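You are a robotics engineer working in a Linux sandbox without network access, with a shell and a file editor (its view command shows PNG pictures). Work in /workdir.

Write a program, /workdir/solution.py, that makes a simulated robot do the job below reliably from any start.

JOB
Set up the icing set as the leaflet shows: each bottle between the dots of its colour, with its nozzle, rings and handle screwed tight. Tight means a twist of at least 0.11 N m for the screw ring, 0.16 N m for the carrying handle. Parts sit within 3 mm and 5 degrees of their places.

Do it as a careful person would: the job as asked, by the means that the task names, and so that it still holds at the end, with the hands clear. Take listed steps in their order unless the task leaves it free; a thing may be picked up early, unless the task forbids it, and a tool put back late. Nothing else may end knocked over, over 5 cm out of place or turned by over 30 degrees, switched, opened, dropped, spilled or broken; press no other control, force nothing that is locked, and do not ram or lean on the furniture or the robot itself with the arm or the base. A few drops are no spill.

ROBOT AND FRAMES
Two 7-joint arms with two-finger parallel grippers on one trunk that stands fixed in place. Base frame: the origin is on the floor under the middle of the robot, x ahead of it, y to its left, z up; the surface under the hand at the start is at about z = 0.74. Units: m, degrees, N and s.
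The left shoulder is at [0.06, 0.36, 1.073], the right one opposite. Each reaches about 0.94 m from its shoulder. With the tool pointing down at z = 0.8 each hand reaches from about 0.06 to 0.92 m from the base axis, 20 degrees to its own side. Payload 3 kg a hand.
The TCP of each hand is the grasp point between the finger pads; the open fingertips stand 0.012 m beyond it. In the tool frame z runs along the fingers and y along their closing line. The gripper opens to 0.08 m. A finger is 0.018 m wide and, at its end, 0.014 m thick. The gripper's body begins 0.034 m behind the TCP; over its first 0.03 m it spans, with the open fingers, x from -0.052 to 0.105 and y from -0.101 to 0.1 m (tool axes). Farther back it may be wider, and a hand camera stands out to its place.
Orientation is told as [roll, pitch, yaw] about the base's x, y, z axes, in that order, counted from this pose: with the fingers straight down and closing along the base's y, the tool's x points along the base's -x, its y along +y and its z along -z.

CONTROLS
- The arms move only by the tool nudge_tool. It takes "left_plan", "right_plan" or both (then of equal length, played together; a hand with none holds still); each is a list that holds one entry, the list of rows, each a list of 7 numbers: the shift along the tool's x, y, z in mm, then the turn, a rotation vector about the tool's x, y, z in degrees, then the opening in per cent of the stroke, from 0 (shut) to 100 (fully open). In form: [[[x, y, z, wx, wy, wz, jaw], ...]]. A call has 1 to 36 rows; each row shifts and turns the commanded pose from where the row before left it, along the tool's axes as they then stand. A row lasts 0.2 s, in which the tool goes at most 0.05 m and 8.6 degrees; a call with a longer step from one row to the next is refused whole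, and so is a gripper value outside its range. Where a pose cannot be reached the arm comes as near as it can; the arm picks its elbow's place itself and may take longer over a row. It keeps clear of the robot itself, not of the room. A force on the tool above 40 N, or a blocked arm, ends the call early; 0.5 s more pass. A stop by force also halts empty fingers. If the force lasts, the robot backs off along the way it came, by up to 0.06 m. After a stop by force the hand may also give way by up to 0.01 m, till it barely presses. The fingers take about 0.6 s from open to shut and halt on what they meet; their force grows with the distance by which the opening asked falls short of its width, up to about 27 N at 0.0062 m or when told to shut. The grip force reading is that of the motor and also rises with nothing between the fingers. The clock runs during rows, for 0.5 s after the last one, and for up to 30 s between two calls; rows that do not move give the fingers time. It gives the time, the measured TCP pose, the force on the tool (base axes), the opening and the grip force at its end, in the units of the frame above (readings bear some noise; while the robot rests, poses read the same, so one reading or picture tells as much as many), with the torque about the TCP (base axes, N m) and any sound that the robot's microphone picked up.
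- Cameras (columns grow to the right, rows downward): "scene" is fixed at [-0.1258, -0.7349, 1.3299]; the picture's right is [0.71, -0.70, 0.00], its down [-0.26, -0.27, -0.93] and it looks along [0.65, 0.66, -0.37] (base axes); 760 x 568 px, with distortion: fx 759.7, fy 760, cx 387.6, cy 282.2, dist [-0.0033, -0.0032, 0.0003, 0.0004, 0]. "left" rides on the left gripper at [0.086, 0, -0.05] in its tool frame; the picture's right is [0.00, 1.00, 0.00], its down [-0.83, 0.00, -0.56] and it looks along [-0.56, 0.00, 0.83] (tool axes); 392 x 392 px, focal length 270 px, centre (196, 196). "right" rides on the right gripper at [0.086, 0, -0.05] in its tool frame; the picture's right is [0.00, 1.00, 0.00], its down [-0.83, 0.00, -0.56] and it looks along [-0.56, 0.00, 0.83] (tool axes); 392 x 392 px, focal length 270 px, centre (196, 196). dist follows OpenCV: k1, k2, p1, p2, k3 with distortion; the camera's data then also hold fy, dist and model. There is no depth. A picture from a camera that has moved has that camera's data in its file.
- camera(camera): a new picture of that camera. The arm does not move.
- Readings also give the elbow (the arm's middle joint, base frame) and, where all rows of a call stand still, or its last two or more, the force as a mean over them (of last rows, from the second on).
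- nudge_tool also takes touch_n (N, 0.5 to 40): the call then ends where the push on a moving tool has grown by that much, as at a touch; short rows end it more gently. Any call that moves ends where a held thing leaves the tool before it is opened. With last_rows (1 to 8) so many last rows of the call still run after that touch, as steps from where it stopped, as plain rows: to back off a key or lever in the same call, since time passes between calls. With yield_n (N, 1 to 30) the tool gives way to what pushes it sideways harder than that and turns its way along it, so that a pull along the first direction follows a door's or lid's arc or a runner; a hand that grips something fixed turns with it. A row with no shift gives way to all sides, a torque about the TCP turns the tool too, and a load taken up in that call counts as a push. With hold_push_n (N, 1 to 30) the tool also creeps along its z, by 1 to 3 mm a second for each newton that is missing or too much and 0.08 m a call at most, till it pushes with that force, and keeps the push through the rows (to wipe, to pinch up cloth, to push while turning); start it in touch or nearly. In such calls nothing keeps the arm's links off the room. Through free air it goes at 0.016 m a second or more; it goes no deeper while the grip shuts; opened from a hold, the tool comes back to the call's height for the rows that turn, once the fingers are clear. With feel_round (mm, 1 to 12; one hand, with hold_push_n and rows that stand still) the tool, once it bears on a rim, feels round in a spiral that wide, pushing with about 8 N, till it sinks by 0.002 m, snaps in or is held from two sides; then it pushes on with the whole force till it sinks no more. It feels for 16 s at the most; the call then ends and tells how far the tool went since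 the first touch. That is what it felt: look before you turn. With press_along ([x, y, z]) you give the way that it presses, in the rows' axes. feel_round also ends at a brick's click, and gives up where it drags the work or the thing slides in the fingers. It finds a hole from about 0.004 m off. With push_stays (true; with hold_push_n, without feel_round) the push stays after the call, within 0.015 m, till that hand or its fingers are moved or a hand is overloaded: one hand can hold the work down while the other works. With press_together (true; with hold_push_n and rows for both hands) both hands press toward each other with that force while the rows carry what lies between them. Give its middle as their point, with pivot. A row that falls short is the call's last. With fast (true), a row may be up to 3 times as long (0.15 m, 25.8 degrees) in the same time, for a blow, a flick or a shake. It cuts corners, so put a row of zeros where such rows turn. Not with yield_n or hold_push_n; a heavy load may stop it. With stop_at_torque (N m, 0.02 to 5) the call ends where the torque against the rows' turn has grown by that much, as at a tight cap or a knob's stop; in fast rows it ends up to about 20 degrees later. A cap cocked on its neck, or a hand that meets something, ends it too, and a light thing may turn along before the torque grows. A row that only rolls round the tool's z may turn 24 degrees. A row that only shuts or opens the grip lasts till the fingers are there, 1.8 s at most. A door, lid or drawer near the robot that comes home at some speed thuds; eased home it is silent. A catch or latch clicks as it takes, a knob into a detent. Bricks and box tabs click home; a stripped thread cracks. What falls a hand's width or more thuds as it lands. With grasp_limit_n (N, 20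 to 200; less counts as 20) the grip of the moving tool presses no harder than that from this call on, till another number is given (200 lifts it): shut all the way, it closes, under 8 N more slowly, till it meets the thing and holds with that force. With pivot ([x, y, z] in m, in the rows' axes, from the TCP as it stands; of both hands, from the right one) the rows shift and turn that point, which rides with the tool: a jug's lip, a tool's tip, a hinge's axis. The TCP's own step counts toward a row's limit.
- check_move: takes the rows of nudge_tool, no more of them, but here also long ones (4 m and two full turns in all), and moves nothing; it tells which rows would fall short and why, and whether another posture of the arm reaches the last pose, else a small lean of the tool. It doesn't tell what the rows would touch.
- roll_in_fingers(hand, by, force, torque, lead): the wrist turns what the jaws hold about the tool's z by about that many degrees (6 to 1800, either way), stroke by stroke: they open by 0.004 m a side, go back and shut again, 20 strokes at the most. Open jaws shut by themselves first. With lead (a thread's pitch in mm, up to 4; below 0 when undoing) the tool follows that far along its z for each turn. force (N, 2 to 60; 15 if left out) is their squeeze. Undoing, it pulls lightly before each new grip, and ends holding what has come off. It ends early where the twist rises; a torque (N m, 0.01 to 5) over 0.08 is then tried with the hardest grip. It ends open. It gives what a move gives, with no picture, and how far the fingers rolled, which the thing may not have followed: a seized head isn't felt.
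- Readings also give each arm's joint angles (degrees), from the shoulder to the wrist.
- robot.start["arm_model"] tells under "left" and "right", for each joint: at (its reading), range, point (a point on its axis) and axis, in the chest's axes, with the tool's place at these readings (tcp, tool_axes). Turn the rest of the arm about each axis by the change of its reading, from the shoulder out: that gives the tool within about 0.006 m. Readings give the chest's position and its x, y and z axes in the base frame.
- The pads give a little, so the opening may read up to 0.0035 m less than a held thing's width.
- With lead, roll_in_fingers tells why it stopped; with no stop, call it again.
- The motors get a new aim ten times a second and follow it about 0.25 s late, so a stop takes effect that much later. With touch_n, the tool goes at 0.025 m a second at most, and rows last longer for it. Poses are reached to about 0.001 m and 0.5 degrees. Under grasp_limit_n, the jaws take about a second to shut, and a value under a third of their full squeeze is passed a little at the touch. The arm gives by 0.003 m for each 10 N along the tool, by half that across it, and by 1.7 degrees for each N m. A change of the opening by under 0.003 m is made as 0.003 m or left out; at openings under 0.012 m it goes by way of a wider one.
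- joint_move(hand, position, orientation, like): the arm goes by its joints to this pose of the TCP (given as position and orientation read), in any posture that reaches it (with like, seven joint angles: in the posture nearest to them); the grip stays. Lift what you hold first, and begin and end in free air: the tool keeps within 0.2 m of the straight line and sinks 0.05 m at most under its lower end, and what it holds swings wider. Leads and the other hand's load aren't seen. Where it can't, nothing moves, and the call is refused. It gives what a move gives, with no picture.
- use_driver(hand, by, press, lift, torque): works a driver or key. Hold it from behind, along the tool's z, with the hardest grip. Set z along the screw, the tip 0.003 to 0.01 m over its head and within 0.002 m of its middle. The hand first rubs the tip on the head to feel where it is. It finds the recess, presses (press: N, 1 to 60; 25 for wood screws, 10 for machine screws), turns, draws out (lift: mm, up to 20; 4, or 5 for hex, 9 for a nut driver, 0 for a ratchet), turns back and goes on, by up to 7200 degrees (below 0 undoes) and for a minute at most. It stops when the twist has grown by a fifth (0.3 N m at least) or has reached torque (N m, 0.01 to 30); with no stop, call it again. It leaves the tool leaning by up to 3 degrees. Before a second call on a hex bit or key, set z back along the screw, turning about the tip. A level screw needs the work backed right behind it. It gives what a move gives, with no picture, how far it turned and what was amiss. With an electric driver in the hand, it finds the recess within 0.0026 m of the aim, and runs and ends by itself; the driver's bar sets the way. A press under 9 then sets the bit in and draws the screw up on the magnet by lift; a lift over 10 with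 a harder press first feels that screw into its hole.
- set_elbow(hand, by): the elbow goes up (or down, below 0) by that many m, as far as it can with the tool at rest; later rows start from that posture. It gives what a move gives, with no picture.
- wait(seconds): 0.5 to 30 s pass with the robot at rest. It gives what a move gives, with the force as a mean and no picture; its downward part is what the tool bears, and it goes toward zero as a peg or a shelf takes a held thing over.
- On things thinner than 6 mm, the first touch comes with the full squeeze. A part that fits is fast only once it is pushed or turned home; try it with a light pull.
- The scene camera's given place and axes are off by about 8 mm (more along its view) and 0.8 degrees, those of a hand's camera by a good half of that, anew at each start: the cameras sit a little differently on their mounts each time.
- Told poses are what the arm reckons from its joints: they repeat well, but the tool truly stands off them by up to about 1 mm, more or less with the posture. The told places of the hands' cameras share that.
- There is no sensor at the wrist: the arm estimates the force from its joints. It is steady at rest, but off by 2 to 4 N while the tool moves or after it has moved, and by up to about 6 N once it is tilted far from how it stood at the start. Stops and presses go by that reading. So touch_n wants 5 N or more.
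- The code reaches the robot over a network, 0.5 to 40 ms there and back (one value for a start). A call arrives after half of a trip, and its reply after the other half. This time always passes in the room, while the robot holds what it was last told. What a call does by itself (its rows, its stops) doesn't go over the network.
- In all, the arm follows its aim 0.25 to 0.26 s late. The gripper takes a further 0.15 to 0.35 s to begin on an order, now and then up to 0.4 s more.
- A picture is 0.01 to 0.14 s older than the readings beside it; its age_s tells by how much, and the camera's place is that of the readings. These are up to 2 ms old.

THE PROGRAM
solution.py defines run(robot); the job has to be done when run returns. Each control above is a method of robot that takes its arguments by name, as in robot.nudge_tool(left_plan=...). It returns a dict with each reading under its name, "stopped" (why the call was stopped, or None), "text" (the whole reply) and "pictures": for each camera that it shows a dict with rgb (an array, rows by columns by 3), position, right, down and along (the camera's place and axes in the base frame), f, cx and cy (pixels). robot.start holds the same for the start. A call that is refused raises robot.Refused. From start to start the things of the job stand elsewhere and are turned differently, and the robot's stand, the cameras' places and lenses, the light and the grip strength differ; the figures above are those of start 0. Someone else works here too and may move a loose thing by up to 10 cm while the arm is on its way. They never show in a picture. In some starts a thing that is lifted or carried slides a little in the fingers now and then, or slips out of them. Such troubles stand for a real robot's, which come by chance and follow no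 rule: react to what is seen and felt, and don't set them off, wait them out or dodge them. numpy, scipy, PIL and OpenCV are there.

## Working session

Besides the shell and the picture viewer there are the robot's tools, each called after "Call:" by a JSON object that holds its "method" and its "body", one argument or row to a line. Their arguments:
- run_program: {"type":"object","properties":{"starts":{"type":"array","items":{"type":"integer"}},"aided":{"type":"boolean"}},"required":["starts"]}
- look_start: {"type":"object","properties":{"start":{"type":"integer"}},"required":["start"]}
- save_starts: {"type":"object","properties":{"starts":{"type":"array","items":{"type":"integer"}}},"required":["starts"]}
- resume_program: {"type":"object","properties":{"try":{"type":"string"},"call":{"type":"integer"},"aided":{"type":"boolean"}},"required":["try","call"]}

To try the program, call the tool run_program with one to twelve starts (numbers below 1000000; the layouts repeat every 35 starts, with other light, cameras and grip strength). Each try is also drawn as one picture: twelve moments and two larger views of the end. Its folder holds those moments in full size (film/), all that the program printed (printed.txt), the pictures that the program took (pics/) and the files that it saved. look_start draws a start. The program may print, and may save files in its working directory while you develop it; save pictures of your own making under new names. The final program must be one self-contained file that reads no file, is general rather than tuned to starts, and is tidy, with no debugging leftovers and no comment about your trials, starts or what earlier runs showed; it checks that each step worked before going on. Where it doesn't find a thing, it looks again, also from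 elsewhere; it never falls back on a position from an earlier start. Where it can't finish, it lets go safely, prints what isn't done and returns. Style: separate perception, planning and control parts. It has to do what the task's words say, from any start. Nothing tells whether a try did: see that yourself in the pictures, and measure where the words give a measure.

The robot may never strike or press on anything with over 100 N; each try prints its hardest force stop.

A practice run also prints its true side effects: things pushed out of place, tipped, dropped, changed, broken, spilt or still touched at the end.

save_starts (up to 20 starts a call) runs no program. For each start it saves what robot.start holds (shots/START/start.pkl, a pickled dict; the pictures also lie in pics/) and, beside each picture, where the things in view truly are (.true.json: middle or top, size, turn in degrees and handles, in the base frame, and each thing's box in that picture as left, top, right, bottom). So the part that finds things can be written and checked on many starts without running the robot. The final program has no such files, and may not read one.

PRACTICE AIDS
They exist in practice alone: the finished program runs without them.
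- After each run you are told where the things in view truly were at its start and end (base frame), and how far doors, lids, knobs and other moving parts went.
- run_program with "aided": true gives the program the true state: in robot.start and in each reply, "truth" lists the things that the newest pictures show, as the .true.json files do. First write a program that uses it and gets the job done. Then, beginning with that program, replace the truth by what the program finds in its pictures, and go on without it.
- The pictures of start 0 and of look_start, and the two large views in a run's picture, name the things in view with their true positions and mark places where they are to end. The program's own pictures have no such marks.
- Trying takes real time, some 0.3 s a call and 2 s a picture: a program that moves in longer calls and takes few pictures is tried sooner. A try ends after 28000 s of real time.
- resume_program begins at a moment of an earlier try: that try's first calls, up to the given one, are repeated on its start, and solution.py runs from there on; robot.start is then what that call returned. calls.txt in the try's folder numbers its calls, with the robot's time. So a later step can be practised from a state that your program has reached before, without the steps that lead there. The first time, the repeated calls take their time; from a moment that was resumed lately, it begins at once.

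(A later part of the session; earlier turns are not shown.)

```bash
cd /workdir; cat src/p6_plan.py
```

```text
# ----------------------------------------------------------------------------------------------------------------
# Planning
# ----------------------------------------------------------------------------------------------------------------

def shoulder(side):
    return vec(0.06, 0.36 * SIDES[side], 1.073)


def parking_pose(side):
    return Pose(vec(0.34, 0.47 * SIDES[side], 1.08), TOOL_DOWN)


def posture(side, tool):
    """For an arm with its elbow up: distance from shoulder to wrist, and the angles of the last three joints."""
    base, z = shoulder(side), tool.axis
    flange = tool.p - 0.2068 * z
    forearm = unit(flange - base)
    for _ in range(3):
        line = flange - 0.088 * unit(forearm - (forearm @ z) * z) - base
        stretch = np.linalg.norm(line)
        dip = np.arccos(np.clip((stretch ** 2 + 0.3928 ** 2 - 0.3266 ** 2) / (2 * stretch * 0.3928), -1, 1)) + 0.211
        across = unit(vec(-line[1], line[0], 0))
        forearm = (np.cos(dip) * line + np.sin(dip) * np.cross(across, line)) / stretch
    hinge = unit(np.cross(forearm, z))
    twist = np.degrees(np.arctan2(np.cross(across, hinge) @ forearm, across @ hinge))
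    roll = np.degrees(np.arctan2(hinge @ tool.R[:, 0], hinge @ tool.R[:, 1]))
    middle = 45 * SIDES[side]
    return stretch, twist, angle_between(forearm, z), middle + wrap(roll - middle)


def strain(side, tool):
    """How awkward a tool pose is for an arm; infinite where it is out of reach."""
    stretch, twist, bend, roll = posture(side, tool)
    off_middle = abs(roll - 45 * SIDES[side])
    if not (0.2 < stretch < 0.712 and abs(twist) < 125 and 15 < bend < 155 and off_middle < 157):
        return np.inf
    return (2 * ramp(stretch, 0.685, 0.712) ** 2 + ramp(stretch, 0.33, 0.2) + ramp(off_middle, 110, 157)
            + 0.3 * off_middle / 160 + ramp(abs(twist), 60, 125) + ramp(bend, 120, 155) + ramp(bend, 35, 15))


def gripper_blocks(opening):
    """The gripper as boxes (low corner, high corner) in the tool frame: fingertips, fingers, then the body."""
    fingers = [((-0.009, 0, -0.007), (0.009, 0.0145, 0.011)), ((-0.011, 0.008, -0.020), (0.011, 0.028, -0.007)),
               ((-0.014, 0.016, -0.034), (0.014, 0.042, -0.020))]
    blocks = [np.sort((np.array(f) + vec(0, opening / 2, 0)) * vec(1, side, 1), 0) for f in fingers for side in (-1, 1)]
    return np.array(blocks + [((-0.036, -0.101, -0.11), (0.036, 0.101, -0.034)),
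                              ((-0.052, -0.05, -0.11), (0.107, 0.05, -0.034)),
                              ((-0.06, -0.06, -0.27), (0.06, 0.06, -0.11))])


def gripper_points(opening, step):
    return Shape([box(*block.T) for block in gripper_blocks(opening)], None, step=step).skin


def block_distance(blocks, points, reach=0.035):
    """The least signed distance between boxes and points in the boxes' frame, up to reach."""
    least = reach
    for low, high in blocks:
        close = points[((points > low - least) & (points < high + least)).all(1)]
        if len(close):
            beyond = np.maximum(low - close, close - high)
            least = min(least, (np.linalg.norm(np.maximum(beyond, 0), axis=1) + np.minimum(beyond.max(1), 0)).min())
    return least


class Obstacles:
    """All that one hand has to keep clear of, as points, with the table as a plane.

    The other hand is taken to be parked unless its pose is given.
    """

    HAND = gripper_points(0.05, 0.014)

    def __init__(self, scene, side, without=None, other_hand=None):
        clouds = [(other_hand or parking_pose(OTHER[side])) @ self.HAND]
        clouds += [pose @ shape.skin for shape, pose in scene.solids(without)]
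        if scene.table is not None:
            for a, b in zip(scene.table, np.roll(scene.table, -1, 0)):
                if unit(b - a)[0] < -0.9 and a[1] > 0.5:
                    edge = np.linspace(a, b, int(np.linalg.norm(b - a) / 0.03) + 2) @ np.eye(2, 3)
                    clouds += [edge + z * UP for z in np.arange(TABLE, 1.25, 0.03)]
        self.points = np.vstack(clouds)

    def nearby(self, pose, blocks, reach=0.035):
        """The points round some boxes, in the boxes' frame."""
        local = (self.points - pose.p) @ pose.R
        return local[((local > blocks[:, 0].min(0) - reach) & (local < blocks[:, 1].max(0) + reach)).all(1)]

    def clearance(self, tool, opening, load=None, retreat=0.0):
        """The gap between the nearest obstacle and the gripper, swept back by retreat, or its load (part, grip).

        What lies wholly below the fingertips, as the surface under a part does, doesn't count against them.
        """
        blocks = gripper_blocks(opening)
        blocks[:, 0, 2] -= retreat
        lowest = (blocks * tool.R[2]).min(1).sum(1)
        over_table = tool.p[2] + lowest - TABLE
        gap = min(over_table[2:].min() - 0.003, 1.0 if over_table[:2].min() > 0.0015 else 0.0)
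        if gap > 0:
            local = self.nearby(tool, blocks)
            level = local[local @ tool.R[2] > lowest[:2].min() - 0.0012] if retreat else local
            gap = min(gap, block_distance(blocks[2:], local), block_distance(blocks[:2], level) + 0.002)
        if load is not None:
            shape, pose = load[0].shape, tool @ load[1]
            gap = min(gap, block_distance(shape.boxes, self.nearby(pose, shape.boxes)),
                      (pose @ shape.points)[:, 2].min() - TABLE)
        return gap


class Grasp:
    """A way to hold a part: how high on its axis, at what angle to it, how far short of it, and the jaws' widths."""

    def __init__(self, height, angle, width, opening, short=0.0):
        self.height, self.angle, self.width, self.opening, self.short = height, angle, width, opening, short

    def tool(self, pose, around):
        """The tool's pose for a part at pose, turned about the part's axis by around."""
        held = Pose(self.height * UP, turn(UP, around) @ turn((0, 1, 0), self.angle) @ TOOL_DOWN)
        return pose @ held.backed(self.short)


def both_ways(*angles):
    return sorted({way * angle for angle in angles for way in (-1, 1)}, key=abs)


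def grasps_for(part, pose):
    """The grasps that suit a part as it rests; for an upright part the first one is straight from above."""
    kind, upright = part.kind.name, is_upright(pose)
    if kind == "bottle":
        return ([Grasp(0.071, a, 0.0439, 0.057) for a in both_ways(0, 8, 16)] if upright else
                [Grasp(0.064, a, 0.0439, 0.057) for a in both_ways(55, 68, 80, 90)])
    if kind == "nozzle":
        return ([Grasp(0.0235 + abs(a) * 0.00008, a, 0.0164, w) for w in (0.034, 0.025)
                 for a in both_ways(0, 7, 14, 21, 28)] if upright else
                [Grasp(0.003, a, 0.0225, 0.037, 0.004) for a in both_ways(106, 113, 121, 129, 136)]
                + [Grasp(0.020, a, 0.0164, 0.028, 0.0055) for a in both_ways(70, 82, 94, 106, 120, 135)])
    if kind == "handle":
        return ([Grasp(0.131, a, 0.0307, 0.05) for a in both_ways(0, 10, 20, 30)] if upright else
                [Grasp(h, a, 0.009, 0.028) for h in (0.07, 0.085, 0.098) for a in both_ways(72, 81, 90, 99, 108)])
    if abs(pose.axis[2]) < 0.5:
        return [Grasp(0.007, a, 0.0332, 0.047, 0.002) for a in both_ways(50, 60, 70, 90, 110, 120, 130)]
    leans = both_ways(0, 8, 16, 24)
    return ([Grasp(0.015 + abs(a) * 0.0001, a, 0.0332, w) for w in (0.047, 0.040) for a in leans] if pose.axis[2] > 0 else
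            [Grasp(0.0005 - abs(a) * 0.0001, 180 + a, 0.0332, w) for w in (0.047, 0.040) for a in leans])


def laid(shape, point, tilt, direction):
    """The pose in which a tilted shape touches a level surface, with its middle over a point of it."""
    R = turn(UP, direction) @ turn((0, 1, 0), tilt)
    pose = Pose(point - R @ shape.middle, R)
    return pose.shifted((point[2] - (pose @ shape.points)[:, 2].min()) * UP)


class Move:
    """A planned transfer: the hand, its grasp, the tool's poses for taking and placing, and the part's goal.

    Where the goal lies in the air, onward is the other hand's move from there.
    """

    def __init__(self, cost, side, grasp, take, place, goal, onward=None):
        self.cost, self.side, self.grasp, self.take, self.place, self.goal = cost, side, grasp, take, place, goal
        self.onward = onward


class Planner:
    HOVER = 0.10

    def __init__(self, scene):
        self.scene = scene

    def stance(self, side, part, pose, grasp, obstacles, budget=np.inf, most_lean=180):
        """The best way (cost, tool pose) within a budget in which a hand can hold a part at a pose and get away."""
        options = []
        for around in range(0, 360, 90 if part.kind.name == "bottle" else 10):
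            tool = grasp.tool(pose, around)
            lean = angle_between(tool.axis, -UP)
            if lean <= most_lean and 0.03 * min(lean, 30) < budget:
                options.append((strain(side, tool) + 0.03 * min(lean, 30), tool))
        best = (budget, None)
        for cost, tool in sorted(options, key=lambda o: o[0]):
            if cost >= best[0] - 0.02:
                break
            cost += max(strain(side, tool.backed(self.HOVER)) - strain(side, tool), 0)
            gap = obstacles.clearance(tool, grasp.opening, retreat=self.HOVER) if cost < best[0] else 0
            if gap > 0.002:
                best = min(best, (cost + 3 * ramp(gap, 0.014, 0.002) ** 2, tool), key=lambda b: b[0])
        return best

    def plan(self, part, goals, straight=False, start=None):
        """The best transfer of a part to one of some goals (cost, pose); straight keeps the tool on its axis."""
        start = start or part.pose
        best = Move(12.0, None, None, None, None, None)
        for side in sorted(SIDES, key=lambda s: np.linalg.norm(start.p - shoulder(s))):
            obstacles = Obstacles(self.scene, side, part)
            for grasp in grasps_for(part, start):
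                if straight and grasp.angle:
                    continue
                narrow = 1.0 * (grasp.opening - grasp.width < 0.01)
                taking, take = self.stance(side, part, start, grasp, obstacles, best.cost - narrow, 45)
                for extra, goal in goals if take else ():
                    spent = narrow + taking + extra
                    placing, place = self.stance(side, part, goal, grasp, obstacles, best.cost - spent)
                    if place:
                        best = Move(spent + placing, side, grasp, take, place, goal)
        return best if best.side else None

    def free_spots(self, part, count=3):
        """Bare places on the table that both hands reach well, as (cost, point), best first."""
        things = np.vstack([pose @ shape.skin[::3] for shape, pose in self.scene.solids(part)])
        spots = []
        for point in box(np.arange(0.40, 0.66, 0.02), np.arange(-0.16, 0.3, 0.02), (TABLE,)):
            room = np.linalg.norm((things - point)[:, :2], axis=1).min()
            if room > 0.04 and self.scene.on_table(point, 0.04):
                spots.append((2 * ramp(room, 0.13, 0.04) + 3 * np.linalg.norm(point[:2] - (0.48, 0.02)), point))
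        chosen = []
        for cost, point in sorted(spots, key=lambda s: s[0]):
            if len(chosen) < count and all(np.linalg.norm(point - other) > 0.06 for _, other in chosen):
                chosen.append((cost, point))
        return chosen

    def landing(self, side, part, grasp):
        """The best way (cost, tool pose, goal) in which a hand can stand a part up on a bare place, or None."""
        obstacles = Obstacles(self.scene, side, part)
        options = [(extra, *self.stance(side, part, Pose(point), grasp, obstacles), Pose(point))
                   for extra, point in self.free_spots(part)]
        return min(((extra + cost, tool, goal) for extra, cost, tool, goal in options if tool),
                   key=lambda o: o[0], default=None)

    def meeting(self, side, part, holds):
        """A pose in the air for a part that both hands hold; holds gives their tools' poses in the part's frame."""
        sides, options = (side, OTHER[side]), []
        for point in box((0.44, 0.52), (-0.1, 0.0, 0.1), (0.88, 0.93, 0.98, 1.04)):
            for direction, tilt, spin in box((70, 90, 110), (50, 70, 90), range(0, 360, 30)):
                pose = Pose(point, turn(UP, -SIDES[side] * direction) @ turn((0, 1, 0), tilt) @ turn(UP, spin))
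                cost = 6 * (point[2] - 0.88)
                for hand, hold in zip(sides, holds):
                    cost += strain(hand, pose @ hold) if cost < 4 else np.inf
                options.append((cost, pose))
        obstacles = [Obstacles(self.scene, hand, part) for hand in sides]
        for cost, pose in sorted(options, key=lambda o: o[0]):
            if cost < 4 and all(strain(hand, (pose @ hold).backed(self.HOVER)) < 3
                                and room.clearance(pose @ hold, 0.05, retreat=self.HOVER) > 0.025
                                for hand, hold, room in zip(sides, holds, obstacles)):
                return pose
        return None

    def plan_handover(self, part, start):
        """A transfer in which one hand holds a fallen part out, and the other takes it by its top and stands it up."""
        origin = Pose(0 * UP)
        top = grasps_for(part, origin)[0]
        top.opening = top.width + 0.011
        approach = gripper_blocks(top.opening) - np.array([self.HOVER * UP, 0 * UP])
        options = []
        for side in SIDES:
            obstacles = Obstacles(self.scene, side, part)
            for grasp in grasps_for(part, start):
                cost, take = self.stance(side, part, start, grasp, obstacles, 8.0, 45)
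                for around in (90, 270) if take else ():
                    holds = grasp.tool(origin, 0), top.tool(origin, around)
                    giver = holds[1].inverse() @ holds[0] @ gripper_points(grasp.width, 0.005)
                    gaps = [block_distance(blocks, giver) for blocks in (approach, gripper_blocks(top.width))]
                    if min(gaps) > 0.0015:
                        options.append((cost + 2 * ramp(gaps[0], 0.008, 0.0015), side, grasp, take, holds))
        for cost, side, grasp, take, holds in sorted(options, key=lambda o: o[0])[:6]:
            pose, landing = self.meeting(side, part, holds), self.landing(OTHER[side], part, top)
            if pose and landing:
                onward = Move(landing[0], OTHER[side], top, pose @ holds[1], *landing[1:])
                return Move(cost, side, grasp, take, pose @ holds[0], pose, onward)
        return None

    def plan_righting(self, part, start):
        """A transfer that stands a part up on a bare place; a ring on its edge is tipped onto either face."""
        kind, spots = part.kind.name, self.free_spots(part)
        if kind == "ring" and abs(start.axis[2]) < 0.5:
            goals = [(tilt / 70, laid(part.shape, spots[0][1], tilt, direction))
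                     for tilt in (35, 145) for direction in range(0, 360, 45)]
        elif kind in ("ring", "nozzle") and start.axis[2] < 0.5:
            return self.plan_handover(part, start)
        else:
            goals = [(cost, Pose(point)) for cost, point in spots]
        return self.plan(part, goals, start=start)

    def plan_relay(self, part):
        """A transfer to a bare place: standing the part up there if it can, else laying it down handily."""
        move = self.plan_righting(part, part.pose)
        if move and move.cost < 4 or part.pose.axis[2] > 0.5:
            return move
        tilt = min((rest[0] for rest in part.kind.rests), key=lambda t: abs(t - angle_between(part.pose.axis, UP)))
        for (_, point), direction in itertools.product(self.free_spots(part, 2), (180, 90, 270, 0)):
            first = self.plan(part, [(0, laid(part.shape, point, tilt, direction))])
            second = first and self.plan_righting(part, first.goal)
            if second and (move is None or max(first.cost, second.cost) < move.cost - 1):
                return first
        return move

    def viewpoint(self, side, target, distance, swing=0, elevation=65):
        """A tool pose from which the hand's camera looks at a point, as near to the wish as is possible."""
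        obstacles = Obstacles(self.scene, side)
        outward = bearing(target - shoulder(side))
        for easing in np.linspace(0, 1, 6):
            for farther in (0, 0.05, 0.1):
                direction = outward + SIDES[side] * swing * (1 - 0.5 * easing)
                steepness = elevation + (40 - elevation) * easing
                R = turn(UP, direction) @ turn((0, 1, 0), steepness + CAMERA_PITCH - 90) @ TOOL_DOWN
                along = R @ vec(-np.sin(np.radians(CAMERA_PITCH)), 0, np.cos(np.radians(CAMERA_PITCH)))
                tool = Pose(target - along * (distance + farther) - R @ CAMERA_PLACE, R)
                if strain(side, tool) < 2 and obstacles.clearance(tool, STROKE) > 0.028:
                    return tool
        return None

    def route(self, side, start, end, opening, load, other_hand):
        """A path of poses from start to end that clears everything, going as low as that allows."""
        obstacles = Obstacles(self.scene, side, load and load[0], other_hand)
        at_start, at_end = (min(obstacles.clearance(pose, opening, load) - 0.003, 0.022) for pose in (start, end))
        top = max(start.p[2], end.p[2])
        options = [[start, end]]
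        for pull in (0, 0.12):
            for z in np.arange(top, max(top, 1.06) + 0.001, 0.02):
                lifted = [Pose(vec(*pose.p[:2], z), pose.R) for pose in (start, end)]
                via = [pose.shifted(vec(-pull, 0, 0)) for pose in lifted] if pull else []
                options.append([start, lifted[0], *via, lifted[1], end])
        best = (-np.inf, None)
        for corners in options:
            legs = [Leg(side, a, b) for a, b in zip(corners, corners[1:])]
            spare = np.inf
            for pose in (leg.at(t) for leg in legs for t in leg.samples()):
                wanted = min([0.022] + [gap + 0.5 * np.linalg.norm((pose.p - ref.p)[:2])
                                        for gap, ref in ((at_start, start), (at_end, end))])
                spare = min(spare, obstacles.clearance(pose, opening, load) - wanted,
                            max(0.714, posture(side, start)[0]) - posture(side, pose)[0])
                if spare <= best[0]:
                    break
            if spare >= 0:
                return legs
            best = max(best, (spare, legs), key=lambda b: b[0])
        return best[1]


class Leg:
    """A straight stretch of a path; the tool turns the way round that the wrist's last joint allows."""

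    def __init__(self, side, start, end):
        self.start, self.end = start, end
        self.leans = [turn_between(-UP, pose.axis) for pose in (start, end)]
        self.yaws = [bearing(-(Rotation.from_rotvec(-lean).as_matrix() @ pose.R)[:, 0])
                     for lean, pose in zip(self.leans, (start, end))]
        outward = [bearing(pose.backed(0.2).p - shoulder(side)) - posture(side, pose)[3] for pose in (start, end)]
        expected = outward[1] - outward[0]
        self.yaws[1] = self.yaws[0] + expected + wrap(self.yaws[1] - self.yaws[0] - expected)
        self.length = np.linalg.norm(end.p - start.p)
        self.angle = max(self.at(t).gap(self.at(t + 0.1))[1] for t in (0, 0.45, 0.9)) * 10

    def at(self, t):
        lean = Rotation.from_rotvec((1 - t) * self.leans[0] + t * self.leans[1]).as_matrix()
        return Pose((1 - t) * self.start.p + t * self.end.p,
                    lean @ turn(UP, (1 - t) * self.yaws[0] + t * self.yaws[1]) @ TOOL_DOWN)

    def samples(self):
        return np.linspace(0, 1, int(max(self.length / 0.025, self.angle / 12)) + 2)[1:]

    def rows(self, step, turn_step):
        """Poses one row apart, easing in and out."""
        need = max(self.length / step, self.angle / turn_step)
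        if need < 0.3:
            return [self.end] if self.length > 1e-5 or self.angle > 1e-3 else []
        count = np.arange(int(np.ceil(need + 1.4)))
        pace = np.minimum((np.minimum(count, count[::-1]) + 0.5) / 1.3, 1)
        return [self.at(t) for t in np.cumsum(pace) / pace.sum()]
```

```bash
cd /workdir; sed -n 1,300p src/p7_ctrl.py
```

```text
# ----------------------------------------------------------------------------------------------------------------
# Control
# ----------------------------------------------------------------------------------------------------------------

class Setback(Exception):
    """A step went wrong in a way that another attempt may mend."""


class Arm:
    """One arm with its gripper and camera.

    aim follows the pose last commanded, from which rows are counted; load is (part, its pose in the tool frame)
    while a part is held; grasp is set while the fingers stand round a part; origin holds the poses of tool and
    part at the last taking.
    """

    def __init__(self, robot, side):
        self.robot, self.side = robot, side
        self.mount = np.zeros(6)
        self.load = self.grasp = self.origin = None
        self.note(robot.start)
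        self.aim, self.jaw = self.pose, self.opening

    def note(self, reply):
        turned = Rotation.from_euler("xyz", reply[f"{self.side}_orientation"], degrees=True).as_matrix()
        self.pose = Pose(reply[f"{self.side}_position"], turned @ TOOL_DOWN)
        self.opening = reply[f"{self.side}_opening"]
        if self.load:
            self.load[0].pose = self.pose @ self.load[1]
        return reply

    def nudge(self, rows, **options):
        jaw = float(np.clip(100 * self.jaw / STROKE, 0, 100))
        plan = [[float(x) for x in row] + [jaw] for row in rows]
        return self.note(self.robot.nudge_tool(**{f"{self.side}_plan": [plan]}, **options))["stopped"]

    def follow(self, poses, **options):
        """Moves through poses, one per row. Returns True if a touch ended the move early."""
        for first in range(0, len(poses), 36):
            chunk = [self.aim] + poses[first:first + 36]
            steps = [a.inverse() @ b for a, b in zip(chunk, chunk[1:])]
            stopped = self.nudge([[*(1000 * s.p), *Rotation.from_matrix(s.R).as_rotvec(degrees=True)] for s in steps],
                                 **options)
            distance, angle = chunk[-1].gap(self.pose)
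            if stopped or distance > 0.004 or angle > 2:
                self.aim = self.pose
                if stopped and "as much as was asked" in stopped:
                    return True
                raise Setback(stopped or f"the {self.side} arm fell short")
            self.aim = Leg(self.side, chunk[-1], self.pose).at(0.3)
        return False

    def run(self, legs):
        step, turn_step = (0.028, 6.5) if self.load else (0.04, 7.5)
        self.follow([pose for leg in legs for pose in leg.rows(step, turn_step)])

    def straight(self, pose):
        self.run([Leg(self.side, self.aim, pose)])

    def feel(self, pose, force):
        """Goes slowly straight to a pose. Returns True if it met something on the way."""
        leg = Leg(self.side, self.aim, pose)
        return self.follow([leg.at(t) for t in np.linspace(0, 1, int(leg.length / 0.003) + 2)[1:]], touch_n=force)

    def feel_round(self, width):
        """Presses down and searches in a spiral for the hole."""
        down = [float(x) for x in self.aim.R.T @ -UP]
        self.nudge([[0] * 6] * 4, hold_push_n=8, feel_round=width, press_along=down)
        self.aim = self.pose

    def set_jaw(self, opening):
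        self.jaw = opening
        self.nudge([[0] * 6])

    def roll(self, angle, torque, lead):
        """Turns the held part about the tool's axis. Returns how far, and whether the torque was reached."""
        reply = self.note(self.robot.roll_in_fingers(hand=self.side, by=angle, force=15, torque=torque, lead=lead))
        self.aim, self.jaw = self.pose, self.opening
        return abs(reply.get("fingers rolled", 0.0)), "torque asked" in (reply["stopped"] or "")

    def close_in(self, part, grasp, tool):
        """Brings the open fingers round a part."""
        self.grasp, self.jaw = grasp, grasp.opening
        self.straight(tool.backed(0.04))
        if self.feel(tool, 12) and self.pose.gap(tool)[0] > 0.003:
            raise Setback(f"the fingers met something on the way to the {part.name}")

    def shut_on(self, part):
        self.set_jaw(0.0)
        if abs(self.opening - self.grasp.width) > 0.004:
            raise Setback(f"the fingers did not close on the {part.name}")
        grip = self.pose.inverse() @ part.pose
        self.load = part, grip.shifted(vec(0, -(grip @ (self.grasp.height * UP))[1], 0))
        self.origin = self.pose, part.pose

    def release(self):
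        self.load = None
        self.set_jaw(self.grasp.opening)

    def withdraw(self):
        """Opens the fingers and draws them back from what they stand round."""
        self.release()
        self.grasp = None
        self.straight(self.aim.backed(Planner.HOVER))

    def look(self):
        picture = self.robot.camera(camera=self.side)["pictures"][self.side]
        return View(picture, self.pose, self.opening, self.mount)


class Thread:
    """A screw thread: its pitch (mm), the turn from first touch to tight (degrees) and the torque to ask for."""

    def __init__(self, lead, travel, torque):
        self.lead, self.travel, self.torque = lead, travel, torque


class Job:
    ATTEMPTS = 6
    THREADS = {"ring": Thread(3.0, 900, 0.24), "handle": Thread(1.25, 1400, 0.27)}

    def __init__(self, robot):
        self.robot = robot
        self.scene = Scene()
        self.planner = Planner(self.scene)
        self.arms = {side: Arm(robot, side) for side in SIDES}
        self.overview = []
        self.caddy_in_doubt = False
        self.ring_on, self.turned, self.tight = {}, Counter(), set()

    # Getting about

    def go(self, arm, pose):
        """Takes an arm to a pose, clear of the things and of the other hand."""
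        other_hand = self.arms[OTHER[arm.side]].pose
        arm.run(self.planner.route(arm.side, arm.aim, pose, max(arm.jaw, arm.opening), arm.load, other_hand))

    def park(self, arm):
        if arm.pose.gap(parking_pose(arm.side))[0] > 0.02:
            self.go(arm, parking_pose(arm.side))

    def travel(self, arm, pose):
        """Takes an arm to a pose, with the other arm parked out of its way."""
        self.park(self.arms[OTHER[arm.side]])
        self.go(arm, pose)

    def look_at(self, arm, target, distance, swing=0, elevation=65):
        """A list with one view of a point, or with none if the arm can't get a sight of it."""
        pose = self.planner.viewpoint(arm.side, target, distance, swing, elevation)
        if pose is None:
            return []
        self.travel(arm, pose)
        return [arm.look()]

    def nearest_arm(self, point):
        return min(self.arms.values(), key=lambda arm: np.linalg.norm(point - shoulder(arm.side))
                   - 0.05 * (arm.pose.gap(parking_pose(arm.side))[0] > 0.02))

    # Finding things

    def sweep(self, arm, x=0.62):
        """Views of an arm's side of the table from high up."""
        arm.jaw = STROKE
        views = []
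        for y in (0.44, 0.24, 0.04) if arm.side == "left" else (-0.28, -0.1):
            target = vec(x, y, TABLE)
            views += self.look_at(arm, target, 0.44, -SIDES[arm.side] * bearing(target - shoulder(arm.side)), 76)
        return views

    def calibrate_camera(self, arm, views):
        centre = self.scene.caddy @ (CADDY_HEIGHT * UP)
        for swings in ((40, -30, -100), (10, -60, 70)):
            for swing in swings:
                views += self.look_at(arm, centre, 0.26, swing, 62)
            result = calibrate(views, self.scene.caddy)
            if result:
                arm.mount, caddy = result
                for view in views:
                    view.remount(arm.mount)
                return caddy
        raise Setback(f"the {arm.side} camera could not be calibrated")

    def survey(self):
        scene, left, right = self.scene, self.arms["left"], self.arms["right"]
        views = []
        for x in (0.62, 0.52, 0.7):
            views += self.sweep(left, x)
            scene.caddy, scene.leaflet = find_caddy(views), find_leaflet(views)
            if scene.caddy and scene.leaflet:
                break
        else:
            raise Setback("the caddy or the leaflet was not found")
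        scene.caddy = self.calibrate_camera(left, views)
        more = self.sweep(right)
        self.calibrate_camera(right, more)
        views += more
        scene.table, scene.leaflet = find_table(views), find_leaflet(views) or scene.leaflet
        scene.read(views)
        self.overview = views

    def look_round(self, point):
        """Yields ever more views of the surroundings of a point."""
        arm, views = self.nearest_arm(point), []
        arm.jaw = STROKE
        for distance, swings in ((0.3, (25, -35)), (0.38, (-100, 70))):
            for swing in swings:
                views += self.look_at(arm, vec(*point[:2], TABLE + 0.02), distance, swing, 75)
            if views:
                yield views

    def search(self, part):
        """Looks for a part: first round where it was last, then over the whole table."""
        scene = self.scene
        part.lose()
        for views in () if part.last_seen is None else self.look_round(part.last_seen):
            scene.update(views)
            if scene.find(part, views, part.last_seen):
                return
        for x in (0.62, 0.48, 0.72):
            views = [view for arm in self.arms.values() for view in self.sweep(arm, x)]
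            scene.table = find_table(self.overview + views)
            scene.update(views)
            if scene.find(part, views):
                return
        part.last_seen = None
        raise Setback(f"the {part.name} was not found")

    def search_caddy(self):
        """Finds the caddy again, and checks that what was put on it is still there."""
        scene = self.scene
        for views in self.look_round(scene.caddy.p):
            if not scene.confirm_caddy(views):
                scene.move_caddy(find_caddy(views) or scene.caddy)
            if scene.confirm_caddy(views):
                self.caddy_in_doubt = False
                for colour in (c for c in COLOURS if self.ring_on.get(c) not in self.tight):
                    for part in (scene.bottles[colour], scene.nozzles[colour]):
                        if part.seated and not scene.confirm(part, views):
                            part.lose()
                return
        raise Setback("the caddy was not found")

    def doubt_caddy(self, what):
        self.caddy_in_doubt = True
        raise Setback(f"the {what} was not where it had been")

    # Taking and placing

    def measure_grip(self, arm):
        """Looks at the part in the fingers and notes how it lies there. Returns the view."""
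        part, grip = arm.load
        view = arm.look()
        if arm.opening < 0.004:
            raise Setback(f"the {part.name} left the fingers")
        fit = fit_held(part, grip, view)
        if fit.support > 0.3:
            part.pose, arm.load = fit.pose, (part, view.tool.inverse() @ fit.pose)
        return view

    def inspect(self, arm, part):
        """Measures a lying part from two sides at close range. Returns the views."""
        views = []
        for swing in (40, -40):
            views += self.look_at(arm, part.pose @ part.shape.middle, 0.2, swing, 68)
        if not self.scene.find(part, views, part.middle):
            self.search(part)
            return []
        return views

    def approach(self, part, move, replan):
        """Brings open fingers round a part by a plan, which replan renews if the part lies otherwise.

        Returns the arm and the plan that was followed.
        """
        scene, views = self.scene, []
        for _ in range(5):
            if move is None:
                raise Setback(f"no way was found to take the {part.name}")
            arm = self.arms[move.side]
            arm.jaw = max(move.grasp.opening, 0.05)
            if not is_upright(part.pose) and not views:
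                views, move = self.inspect(arm, part), replan()
                continue
            self.travel(arm, move.take.backed(Planner.HOVER))
            view, before = arm.look(), part.pose
            scene.update([view], part)
            if not (scene.confirm(part, [view]) and (not views or scene.confirm(part, views + [view]))):
                if not scene.find(part, [view], part.middle, Scene.CERTAIN):
                    self.search(part)
                views, move = [], replan()
                continue
            take = (part.pose @ before.inverse() @ move.take if part.kind.name == "bottle" or not is_upright(before)
                    else move.take.shifted(part.pose.p - before.p))
            room = Obstacles(scene, arm.side, part).clearance(take, move.grasp.opening, retreat=Planner.HOVER)
            if take.gap(move.take)[0] < 0.006 and room > 0.0015 and strain(arm.side, take) < np.inf:
                arm.close_in(part, move.grasp, take)
                return arm, move
            move = replan()
```

```bash
cd /workdir; sed -n 300,600p src/p7_ctrl.py; cat dev/tail.py; cat L
```

```text
            move = replan()
        raise Setback(f"the {part.name} was not where it had been seen")

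    def take(self, part, move, replan):
        arm, move = self.approach(part, move, replan)
        arm.shut_on(part)
        arm.straight(arm.aim.shifted(0.03 * UP))
        return arm, move

    def placing_pose(self, arm, near, goal):
        """The tool pose close to near that puts the held part's base and axis on a goal."""
        part, grip = arm.load
        R = Rotation.from_rotvec(turn_between(near.R @ grip.axis, goal.axis)).as_matrix() @ near.R
        if part.kind.name == "bottle":
            sideways = goal.R.T @ R @ grip.R[:, 0]
            R = turn(goal.axis, -wrap(bearing(sideways), 90)) @ R
        return Pose(goal.p - R @ grip.p, R)

    def set_down(self, arm, near, goal):
        """Puts the held part on the table."""
        part = arm.load[0]
        self.travel(arm, self.placing_pose(arm, near, goal).shifted(0.03 * UP))
        self.measure_grip(arm)
        place = self.placing_pose(arm, near, goal)
        arm.straight(place.shifted(0.012 * UP))
        arm.feel(place.shifted(-0.006 * UP), 6)
        part.pose = place @ arm.load[1]
        arm.withdraw()
        if not is_upright(goal):
            part.lose()

    def hand_over(self, giver, move):
        """Holds a part out for the other hand, which takes it over. Returns that hand and its move."""
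        part, onward = giver.load[0], move.onward
        taker = self.arms[onward.side]
        self.travel(giver, self.placing_pose(giver, move.place, move.goal))
        taker.jaw = onward.grasp.opening
        self.go(taker, onward.take.backed(Planner.HOVER))
        self.measure_grip(giver)
        giver.straight(self.placing_pose(giver, move.place, move.goal))
        taker.close_in(part, onward.grasp, onward.take)
        taker.shut_on(part)
        giver.withdraw()
        return taker, onward

    def relay(self, part, move):
        """Brings a part to a bare place, from where it is easier to take."""
        arm, move = self.take(part, move, lambda: self.planner.plan_relay(part))
        if move.onward:
            arm, move = self.hand_over(arm, move)
        self.set_down(arm, move.place, move.goal)

    def clear_round(self, part):
        """Moves the handle away if it crowds a part. Returns whether it did."""
        handle = self.scene.handle
        if (part is handle or handle.pose is None or handle.seated
                or np.linalg.norm((handle.pose @ HANDLE.points - part.middle)[:, :2], axis=1).min() > 0.12):
            return False
        move = self.planner.plan_relay(handle)
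        if move:
            self.relay(handle, move)
        return move is not None

    def fetch(self, part, goal, straight=False):
        """Takes a part with a hand that can bring it to a goal, by way of a bare place if need be."""
        def direct():
            return self.planner.plan(part, [(0, goal)], straight) if part.pose.axis[2] > 0.5 else None

        for _ in range(5):
            if part.pose is None:
                self.search(part)
            move = direct()
            if move and move.cost < 3.3:
                return self.take(part, move, direct)
            detour = self.planner.plan_relay(part)
            if (detour is None or detour.cost > 3) and self.clear_round(part):
                continue
            if move and (detour is None or detour.cost + 1.5 > move.cost):
                return self.take(part, move, direct)
            self.relay(part, detour)
        raise Setback(f"the {part.name} could not be brought within reach")

    def insert(self, arm, move, locate, depth, gap):
        """Lowers the held part onto the goal that locate measures in a view; it goes in by depth."""
        part = arm.load[0]
        self.travel(arm, self.placing_pose(arm, move.place, move.goal).shifted((depth + gap) * UP))
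        for _ in range(3):
            goal = locate(self.measure_grip(arm))
            place = self.placing_pose(arm, move.place, goal)
            arm.straight(place.shifted((depth + 0.005) * UP))
            arm.feel(place.shifted(-0.005 * UP), 6)
            if part.pose.p[2] - goal.p[2] > 0.0027:
                arm.feel_round(4)
            if part.pose.p[2] - goal.p[2] < 0.003:
                return goal
            arm.straight(place.shifted((depth + gap) * UP))
        raise Setback(f"the {part.name} would not go in")

    def sits_at(self, arm, part, goal, slack):
        """Whether a part is seen at a goal, from where the hand is or else from other sides."""
        views = [arm.look()]
        for swing in (45, -45, None):
            fit = self.scene.refit(part, goal, views, 0.0015)
            if fit.support > 0.45 and fit.pose.gap(goal)[0] < slack:
                part.pose = fit.pose
                return True
            if swing:
                views += self.look_at(arm, goal @ part.shape.middle, 0.22, swing, 55)
        return False

    def seat(self, part, goal, locate, depth, gap):
        """Puts a part into its socket and checks that it sits there."""
        arm, move = self.fetch(part, goal)
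        goal = self.insert(arm, move, locate, depth, gap)
        arm.withdraw()
        if not self.sits_at(arm, part, goal, 0.004):
            part.lose()
            raise Setback(f"the {part.name} was not seen in its place")
        part.seated = True

    def start_thread(self, part, goal, locate, depth):
        """Puts a part on its thread and leaves the open fingers round it, in line with the thread."""
        arm, move = self.fetch(part, goal, straight=True)
        self.insert(arm, move, locate, depth, 0.012)
        arm.release()
        part.seated, self.turned[part] = True, 0
        arm.straight(Pose(part.pose.p + move.grasp.height * UP, move.place.R))
        return arm

    def resume_thread(self, part):
        """Brings open fingers round a part that is on its thread already."""
        def direct():
            return self.planner.plan(part, [(0, part.pose)], straight=True)

        return self.approach(part, direct(), direct)[0]

    def tighten(self, arm, part, seat):
        """Turns a part until it stops twice at the torque; undoes it if that comes too early or not at all."""
        thread, stops = self.THREADS[part.kind.name], 0
        while stops < 2 and self.turned[part] < 1.6 * thread.travel:
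            turned, stopped = arm.roll(120 if stops else 720, thread.torque, thread.lead)
            self.turned[part] += max(turned, 20)
            stops = stops + 1 if stopped else 0
        run_down = stops == 2 and self.turned[part] > 0.5 * thread.travel
        if not run_down:
            arm.roll(-min(self.turned[part] + 360, 1800), 2 * thread.torque, -thread.lead)
            part.lose()
        arm.withdraw()
        if not run_down:
            raise Setback(f"the {part.name} did not run down its thread")
        if not self.sits_at(arm, part, seat, 0.005):
            raise Setback(f"the {part.name} was not seen in its place")
        part.seated = True
        self.tight.add(part)

    # The leaflet's steps

    def measure_caddy(self, view):
        if not self.scene.confirm_caddy([view]):
            self.doubt_caddy("caddy")

    def measure_bottle(self, colour, view):
        if not self.scene.confirm(self.scene.bottles[colour], [view]):
            self.doubt_caddy(f"{colour} bottle")

    def seat_bottle(self, colour):
        def locate(view):
            self.measure_caddy(view)
            return self.scene.pocket(colour)

        self.seat(self.scene.bottles[colour], self.scene.pocket(colour), locate, CADDY_HEIGHT - POCKET_FLOOR, 0.04)

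    def seat_nozzle(self, colour):
        def locate(view):
            self.measure_bottle(colour, view)
            return self.scene.on_neck(colour, NECK_TOP - SPIGOT)

        self.seat(self.scene.nozzles[colour], self.scene.on_neck(colour, NECK_TOP - SPIGOT), locate, SPIGOT, 0.022)

    def screw_ring(self, colour):
        def locate(view):
            self.measure_bottle(colour, view)
            return scene.on_neck(colour, RING_START)

        scene, ring = self.scene, self.ring_on.get(colour)
        if ring and ring.seated:
            arm = self.resume_thread(ring)
        else:
            goal = scene.on_neck(colour, RING_START)
            self.ring_on.pop(colour, None)
            ring = min((ring for ring in scene.rings if ring not in self.ring_on.values()),
                       key=lambda ring: np.linalg.norm(ring.pose.p - goal.p) if ring.pose else np.inf)
            self.ring_on[colour] = ring
            arm = self.start_thread(ring, goal, locate, 0.0365)
        self.tighten(arm, ring, scene.on_neck(colour, RING_SEAT))

    def screw_handle(self):
        def locate(view):
            self.measure_caddy(view)
            return scene.on_stud(HANDLE_START)

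        scene, handle = self.scene, self.scene.handle
        arm = (self.resume_thread(handle) if handle.seated else
               self.start_thread(handle, scene.on_stud(HANDLE_START), locate, 0.009))
        self.tighten(arm, handle, scene.on_stud(0))

    # The whole job

    def open_stages(self):
        """What is still to do, stage by stage in the leaflet's order; each step is (what is amiss, its action)."""
        scene = self.scene
        stages = [
            [(f"the {c} bottle is not in its pocket", partial(self.seat_bottle, c))
             for c in COLOURS if not scene.bottles[c].seated],
            [(f"the {c} bottle has no nozzle", partial(self.seat_nozzle, c))
             for c in COLOURS if not scene.nozzles[c].seated],
            [(f"the {c} bottle has no tight ring", partial(self.screw_ring, c))
             for c in COLOURS if self.ring_on.get(c) not in self.tight],
            [("the handle is not tight on the caddy", self.screw_handle)] if scene.handle not in self.tight else []]
        return [stage for stage in stages if stage]

    def put_aside(self, arm):
        """Stands the held part on a bare place, or else lays it back as it was."""
        landing = self.planner.landing(arm.side, arm.load[0], arm.grasp)
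        self.set_down(arm, *(landing[1:] if landing else arm.origin))

    def free_hands(self):
        """Puts down what a hand still holds and draws the fingers clear."""
        for arm in self.arms.values():
            if arm.load and arm.opening < 0.004:
                arm.load[0].lose()
                arm.load = None
        for arm in sorted(self.arms.values(), key=lambda arm: arm.load is not None):
            if arm.load and not self.arms[OTHER[arm.side]].load:
                self.put_aside(arm)
            elif arm.grasp:
                arm.withdraw()

    def prepare(self):
        """Frees the hands and finds whatever is unknown, in doubt or has been dropped."""
        self.free_hands()
        if not self.overview:
            self.survey()
        if self.caddy_in_doubt:
            self.search_caddy()
        for part in self.scene.parts:
            if part.pose is None and part.last_seen is not None:
                self.search(part)

    def let_go(self):
        """Lowers what a hand could not put down until it touches, and opens the fingers."""
        for arm in self.arms.values():
            if arm.load:
                arm.feel(arm.aim.shifted((TABLE - arm.aim.p[2]) * UP), 6)
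                arm.withdraw()

    def finish(self):
        self.free_hands()
        for arm in self.arms.values():
            self.park(arm)

    def attempt(self, action):
        try:
            action()
            return True
        except (Setback, self.robot.Refused) as setback:
            print(f"Setback: {setback}.")
            return False

    def perform(self):
        """Works through the stages in order, trying each step several times. Returns what is left undone."""
        tries = Counter()
        while self.open_stages() and any(self.attempt(self.prepare) for _ in range(3)):
            amiss, action = min(self.open_stages()[0], key=lambda step: tries[step[0]])
            if tries[amiss] == self.ATTEMPTS:
                break
            tries[amiss] += 1
            self.attempt(action)
        any(self.attempt(action) for action in (self.finish, self.finish, lambda: (self.let_go(), self.finish())))
        return [amiss for stage in self.open_stages() for amiss, _ in stage]


def run(robot):
    undone = Job(robot).perform()
    print("Not done: " + "; ".join(undone) + "." if undone else "The icing set is assembled.")


# ======================= development harness =======================
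import os as _os
import pickle as _pk, time as _time, traceback as _tb, builtins as _bi
_LOG = []
class _D: truth = []; n = 0; calls = 0; t = 0; known = {}
def _log(*a):
    if not _LOG: _LOG.append(open('log.txt', 'w'))
    _LOG[0].write('%6.1f ' % _D.t + ' '.join(str(x) for x in a) + '\n'); _LOG[0].flush()
def print(*a):
    _log('PRINT', *a); _bi.print('%.0f' % _D.t, *a)
_r = lambda x, k=1: np.round(np.asarray(x, float), k).tolist()
def _true(key, m):
    c = [t for t in _D.truth if key in t['name']]
    return min(c, key=lambda t: np.linalg.norm(m - t['centre'])) if c else None
def _cmp(kind, colour, pose):
    key = {'ring': 'screw', 'handle': 'handle', 'rack': 'rack'}.get(kind.name, colour)
    m = pose @ vec(0, 0, {'ring': .007, 'rack': .013}.get(kind.name, kind.shape.height / 2)); t = _true(key, m)
    s = 'at %s tilt %.1f' % (_r(m, 4), angle_between(pose.axis, UP))
    if t: s += ' err %s tilt %d' % (_r((m - t['centre']) * 1e3), t['tilt']) + (' yaw %.1f' % wrap(bearing(pose.R[:, 0]) - t['yaw'], 90) if kind.name == 'bottle' else '')
    return s
class _Robot:
    def __init__(s, r): s._r = r; s.start = r.start; s.Refused = r.Refused; _D.truth = r.start.get('truth') or []; _D.t = r.start.get('time', 0)
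    def __getattr__(s, name):
        def f(**k):
            _D.calls += 1; r = getattr(s._r, name)(**k); _D.t = r.get('time', _D.t)
            if r.get('truth'): _D.truth = r['truth']
            if name == 'camera':
                _D.last = (r['pictures'][k['camera']], k['camera']); return r
            h = k.get('hand') or ('left' if 'left_plan' in k else 'right'); o = {a: b for a, b in k.items() if 'plan' not in a and a not in ('hand', 'press_along')}
            if name != 'check_move':
                _log('  #%d' % _D.calls, name[:5], h[0], len(k[h + '_plan'][0]) if h + '_plan' in k else '', o or '', r[h + '_position'], _r(r[h + '_orientation'], 0), 'F', r[h + '_wrist_force'], 'op', r[h + '_opening'], 'j' + ','.join('%.0f' % x for x in r[h + '_joint angles']),
                     ('STOP ' + r['stopped'].replace('the force on the tool changed by as much as was asked', 'TOUCH|').split('|')[0][:160]) if r['stopped'] else '', {a: b for a, b in r.items() if not a.startswith(('left', 'right', 'chest', 'stopped')) and a not in ('text', 'time', 'truth', 'pictures')} or '')
            return r
        return f
_look = Arm.look
def _look2(s):
    v = _look(s); _D.n += 1; v.n = _D.n
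    _pk.dump(dict(pic=_D.last[0], tool=(s.pose.p, s.pose.R), opening=s.opening, mount=s.mount, side=s.side, truth=_D.truth, load=s.load and (s.load[0].kind.name, s.load[0].colour, s.load[1].p, s.load[1].R)), open('v%03d.pkl' % _D.n, 'wb'))
    _log('  #%d view %d' % (_D.calls, _D.n), s.side); _watch(); return v
Arm.look = _look2
def _watch():
    for t in _D.truth:
        if 'screw' in t['name']: continue
        k = t['name']; o = _D.known.get(k)
        if o and (np.linalg.norm(np.array(o['centre']) - t['centre']) > .004 or abs(o['tilt'] - t['tilt']) > 4): _log('    TRUE', k, t['centre'], 'yaw', t['yaw'], 'tilt', t['tilt'], 'was', o['centre'])
        _D.known[k] = t
_refit = Scene.refit; _D.quiet = 0
def _refit2(s, part, pose, views, *a, **k):
    f = _refit(s, part, pose, views, *a, **k)
    if not _D.quiet: _log('    refit', part.name, [v.n for v in views], 'sup %.2f seen %.2f' % (f.support, f.seen), 'moved', _r((f.pose.p - pose.p) * 1e3), _cmp(part.kind, part.colour, f.pose))
    return f
Scene.refit = _refit2
_cand = Scene.candidates
def _cand2(s, part, views, near=None):
    _D.quiet += 1; t0 = _time.time(); F = _cand(s, part, views, near); _D.quiet -= 1
    _log('    find', part.name, [v.n for v in views], '%.1fs' % (_time.time() - t0), *['| %.2f %s' % (f.support, _cmp(part.kind, part.colour, f.pose)) for f in F[:2]]); return F
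Scene.candidates = _cand2
_fh = fit_held
def fit_held(part, grip, view):
    f = _fh(part, grip, view); g = view.tool.inverse() @ f.pose
    _log('    held', part.name, view.n, 'sup %.2f' % f.support, 'base moved', _r((g.p - grip.p) * 1e3), 'turn', _r(Rotation.from_matrix(g.R @ grip.R.T).as_rotvec(degrees=True)), _cmp(part.kind, part.colour, f.pose)); return f
_fo = fit_outline
def fit_outline(shape, start, *a, **k):
    f = _fo(shape, start, *a, **k)
    if shape is CADDY: _log('    caddy sup %.2f seen %.2f' % (f.support, f.seen), _r((f.pose.p - start.p) * 1e3), _r(f.pose.p, 4), 'turn %.1f' % f.pose.gap(start)[1])
    return f
_feel = Arm.feel; _fr = Arm.feel_round
def _ins(s, arm, move, locate, *a, **k):
    def loc(v):
        _D.goal = locate(v); return _D.goal
    g = _insert(s, arm, move, loc, *a, **k); _log('    INSERTED', arm.load[0].name, _r((arm.load[0].pose.p - g.p) * 1e3)); return g
_insert = Job.insert; Job.insert = _ins
def _fr2(s, w):
    _log('    TOUCH', s.load[0].name, _r((s.load[0].pose.p - _D.goal.p) * 1e3)); return _fr(s, w)
Arm.feel_round = _fr2
_cal = calibrate
def calibrate(views, caddy):
    r = _cal(views, caddy); _log('    calibrate', r and (_r(r[0][:3] * 1e3), _r(np.degrees(r[0][3:]), 2), _r(r[1].p, 4)))
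    if r: _pk.dump(r[0], open('mount_%s.pkl' % _D.last[1], 'wb'))
    return r
_plan = Planner.plan
def _plan2(s, part, goals, *a, **k):
    t0 = _time.time(); m = _plan(s, part, goals, *a, **k)
    _log('    plan', part.name, '%.1fs' % (_time.time() - t0), m and (m.side, 'cost %.2f' % m.cost, vars(m.grasp), _r(m.take.p, 3), _r(posture(m.side, m.take), 2), _r(m.place.p, 3), _r(posture(m.side, m.place), 2))); return m
Planner.plan = _plan2
_ph = Planner.plan_handover
def _ph2(s, part, start):
    t0 = _time.time(); m = _ph(s, part, start)
    _log('    handover', part.name, '%.1fs' % (_time.time() - t0), m and (m.side, 'cost %.2f' % m.cost, vars(m.grasp), _r(m.goal.p, 3), _r(m.goal.axis, 2), _r(posture(m.side, m.place), 2), _r(posture(m.onward.side, m.onward.take), 2))); return m
Planner.plan_handover = _ph2
for _n in ('seat_bottle', 'seat_nozzle', 'screw_ring', 'screw_handle', 'survey', 'relay', 'search', 'search_caddy', 'put_aside', 'inspect', 'tighten', 'insert', 'set_down', 'take', 'hand_over', 'resume_thread'):
    def _w(f, n):
        def g(s, *a, **k):
            _log('==' if n[:2] in ('se', 'sc', 'su') else '--', n, *[getattr(x, 'name', x) for x in a if isinstance(x, (str, Part))]); return f(s, *a, **k)
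        return g
    setattr(Job, _n, _w(getattr(Job, _n), _n))
_run = run
def run(robot):
    t0 = _time.time()
    try: _run(_Robot(robot))
    except Exception: _log(_tb.format_exc()); _bi.print(_tb.format_exc()[-700:])
    _bi.print('sim %.0f real %.0f calls %d views %d' % (_D.t, _time.time() - t0, _D.calls, _D.n))
#!/bin/bash
# L run start t0 t1 [width]
awk -v a=${3:-0} -v b=${4:-99999} '$1>=a && $1<=b' /workdir/runs/$(printf %03d $1)_start$2/log.txt | grep -v "  #[0-9]* view" | sed -e 's/ j[-0-9,]* / /' -e "s/'//g" -e 's/, /,/g' -e 's/  */ /g' | cut -c1-${5:-190}
```

```bash
cd /workdir; ls runs | tail -12; grep -n "PRINT" runs/014_start*/log.txt | cut -c1-160
```

```text
013_start2
013_start3
013_start5
014_start0
014_start1
014_start10
014_start4
014_start6
014_start7
014_start8
014_start9
015_start1
runs/014_start0/log.txt:173: 209.9 PRINT Setback: the left arm fell short.
runs/014_start0/log.txt:244: 350.6 PRINT Setback: the green bottle was not where it had been.
runs/014_start0/log.txt:374: 618.5 PRINT Setback: no way was found to take the handle.
runs/014_start0/log.txt:387: 618.5 PRINT Setback: no way was found to take the handle.
runs/014_start0/log.txt:400: 618.5 PRINT Setback: no way was found to take the handle.
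runs/014_start0/log.txt:413: 618.5 PRINT Setback: no way was found to take the handle.
runs/014_start0/log.txt:426: 618.5 PRINT Setback: no way was found to take the handle.
runs/014_start0/log.txt:439: 618.5 PRINT Setback: no way was found to take the handle.
runs/014_start0/log.txt:441: 651.8 PRINT Not done: the handle is not tight on the caddy.
runs/014_start1/log.txt:312: 676.8 PRINT The icing set is assembled.
runs/014_start10/log.txt:64:  93.0 PRINT Setback: the left arm fell short.
runs/014_start10/log.txt:223: 252.7 PRINT Setback: the right arm fell short.
runs/014_start10/log.txt:228: 257.2 PRINT Setback: the right arm fell short.
runs/014_start10/log.txt:249: 268.7 PRINT Setback: the chocolate bottle was not where it had been.
runs/014_start10/log.txt:440: 691.8 PRINT Setback: stopped in row 10 (left hand): the held thing left the tool; the commanded pose is now the measured one.
runs/014_start10/log.txt:511: 896.4 PRINT The icing set is assembled.
runs/014_start4/log.txt:296: 518.2 PRINT Setback: no way was found to take the handle.
runs/014_start4/log.txt:309: 518.2 PRINT Setback: no way was found to take the handle.
runs/014_start4/log.txt:322: 518.2 PRINT Setback: no way was found to take the handle.
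runs/014_start4/log.txt:335: 518.2 PRINT Setback: no way was found to take the handle.
runs/014_start4/log.txt:348: 518.2 PRINT Setback: no way was found to take the handle.
runs/014_start4/log.txt:361: 518.2 PRINT Setback: no way was found to take the handle.
runs/014_start4/log.txt:363: 544.9 PRINT Not done: the handle is not tight on the caddy.
runs/014_start6/log.txt:102: 120.5 PRINT Setback: stopped in row 6 (left hand): the held thing left the tool; the commanded pose is now the measured one.
runs/014_start6/log.txt:108: 124.0 PRINT Setback: the chocolate bottle left the fingers.
runs/014_start6/log.txt:162: 169.5 PRINT Setback: no way was found to take the chocolate bottle.
runs/014_start6/log.txt:175: 169.5 PRINT Setback: no way was found to take the chocolate bottle.
runs/014_start6/log.txt:188: 169.5 PRINT Setback: no way was found to take the chocolate bottle.
runs/014_start6/log.txt:201: 169.5 PRINT Setback: no way was found to take the chocolate bottle.
runs/014_start6/log.txt:214: 169.5 PRINT Setback: no way was found to take the chocolate bottle.
runs/014_start6/log.txt:216: 174.9 PRINT Not done: the chocolate bottle is not in its pocket; the pink bottle has no nozzle; the green bottle has no nozzle; the
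runs/014_start7/log.txt:182: 187.5 PRINT Setback: the chocolate bottle was not where it had been.
runs/014_start7/log.txt:195: 203.5 PRINT Setback: the right arm fell short.
runs/014_start7/log.txt:245: 249.9 PRINT Setback: the fingers did not close on the ring.
runs/014_start7/log.txt:372: 797.9 PRINT The icing set is assembled.
runs/014_start8/log.txt:155: 170.7 PRINT Setback: the green bottle was not where it had been.
runs/014_start8/log.txt:168: 184.4 PRINT Setback: the right arm fell short.
runs/014_start8/log.txt:220: 226.1 PRINT Setback: stopped in row 1 (right hand): the held thing left the tool; the commanded pose is now the measured one.
runs/014_start8/log.txt:267: 275.8 PRINT Setback: stopped in row 4 (right hand): the held thing left the tool; the commanded pose is now the measured one.
runs/014_start8/log.txt:272: 282.1 PRINT Setback: the ring left the fingers.
runs/014_start8/log.txt:399: 644.7 PRINT Setback: no way was found to take the handle.
runs/014_start8/log.txt:412: 644.7 PRINT Setback: no way was found to take the handle.
runs/014_start8/log.txt:425: 644.7 PRINT Setback: no way was found to take the handle.
runs/014_start8/log.txt:438: 644.7 PRINT Setback: no way was found to take the handle.
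runs/014_start8/log.txt:451: 644.7 PRINT Setback: no way was found to take the handle.
runs/014_start8/log.txt:464: 644.7 PRINT Setback: no way was found to take the handle.
runs/014_start8/log.txt:466: 675.4 PRINT Not done: the handle is not tight on the caddy.
runs/014_start9/log.txt:338: 714.0 PRINT The icing set is assembled.
```

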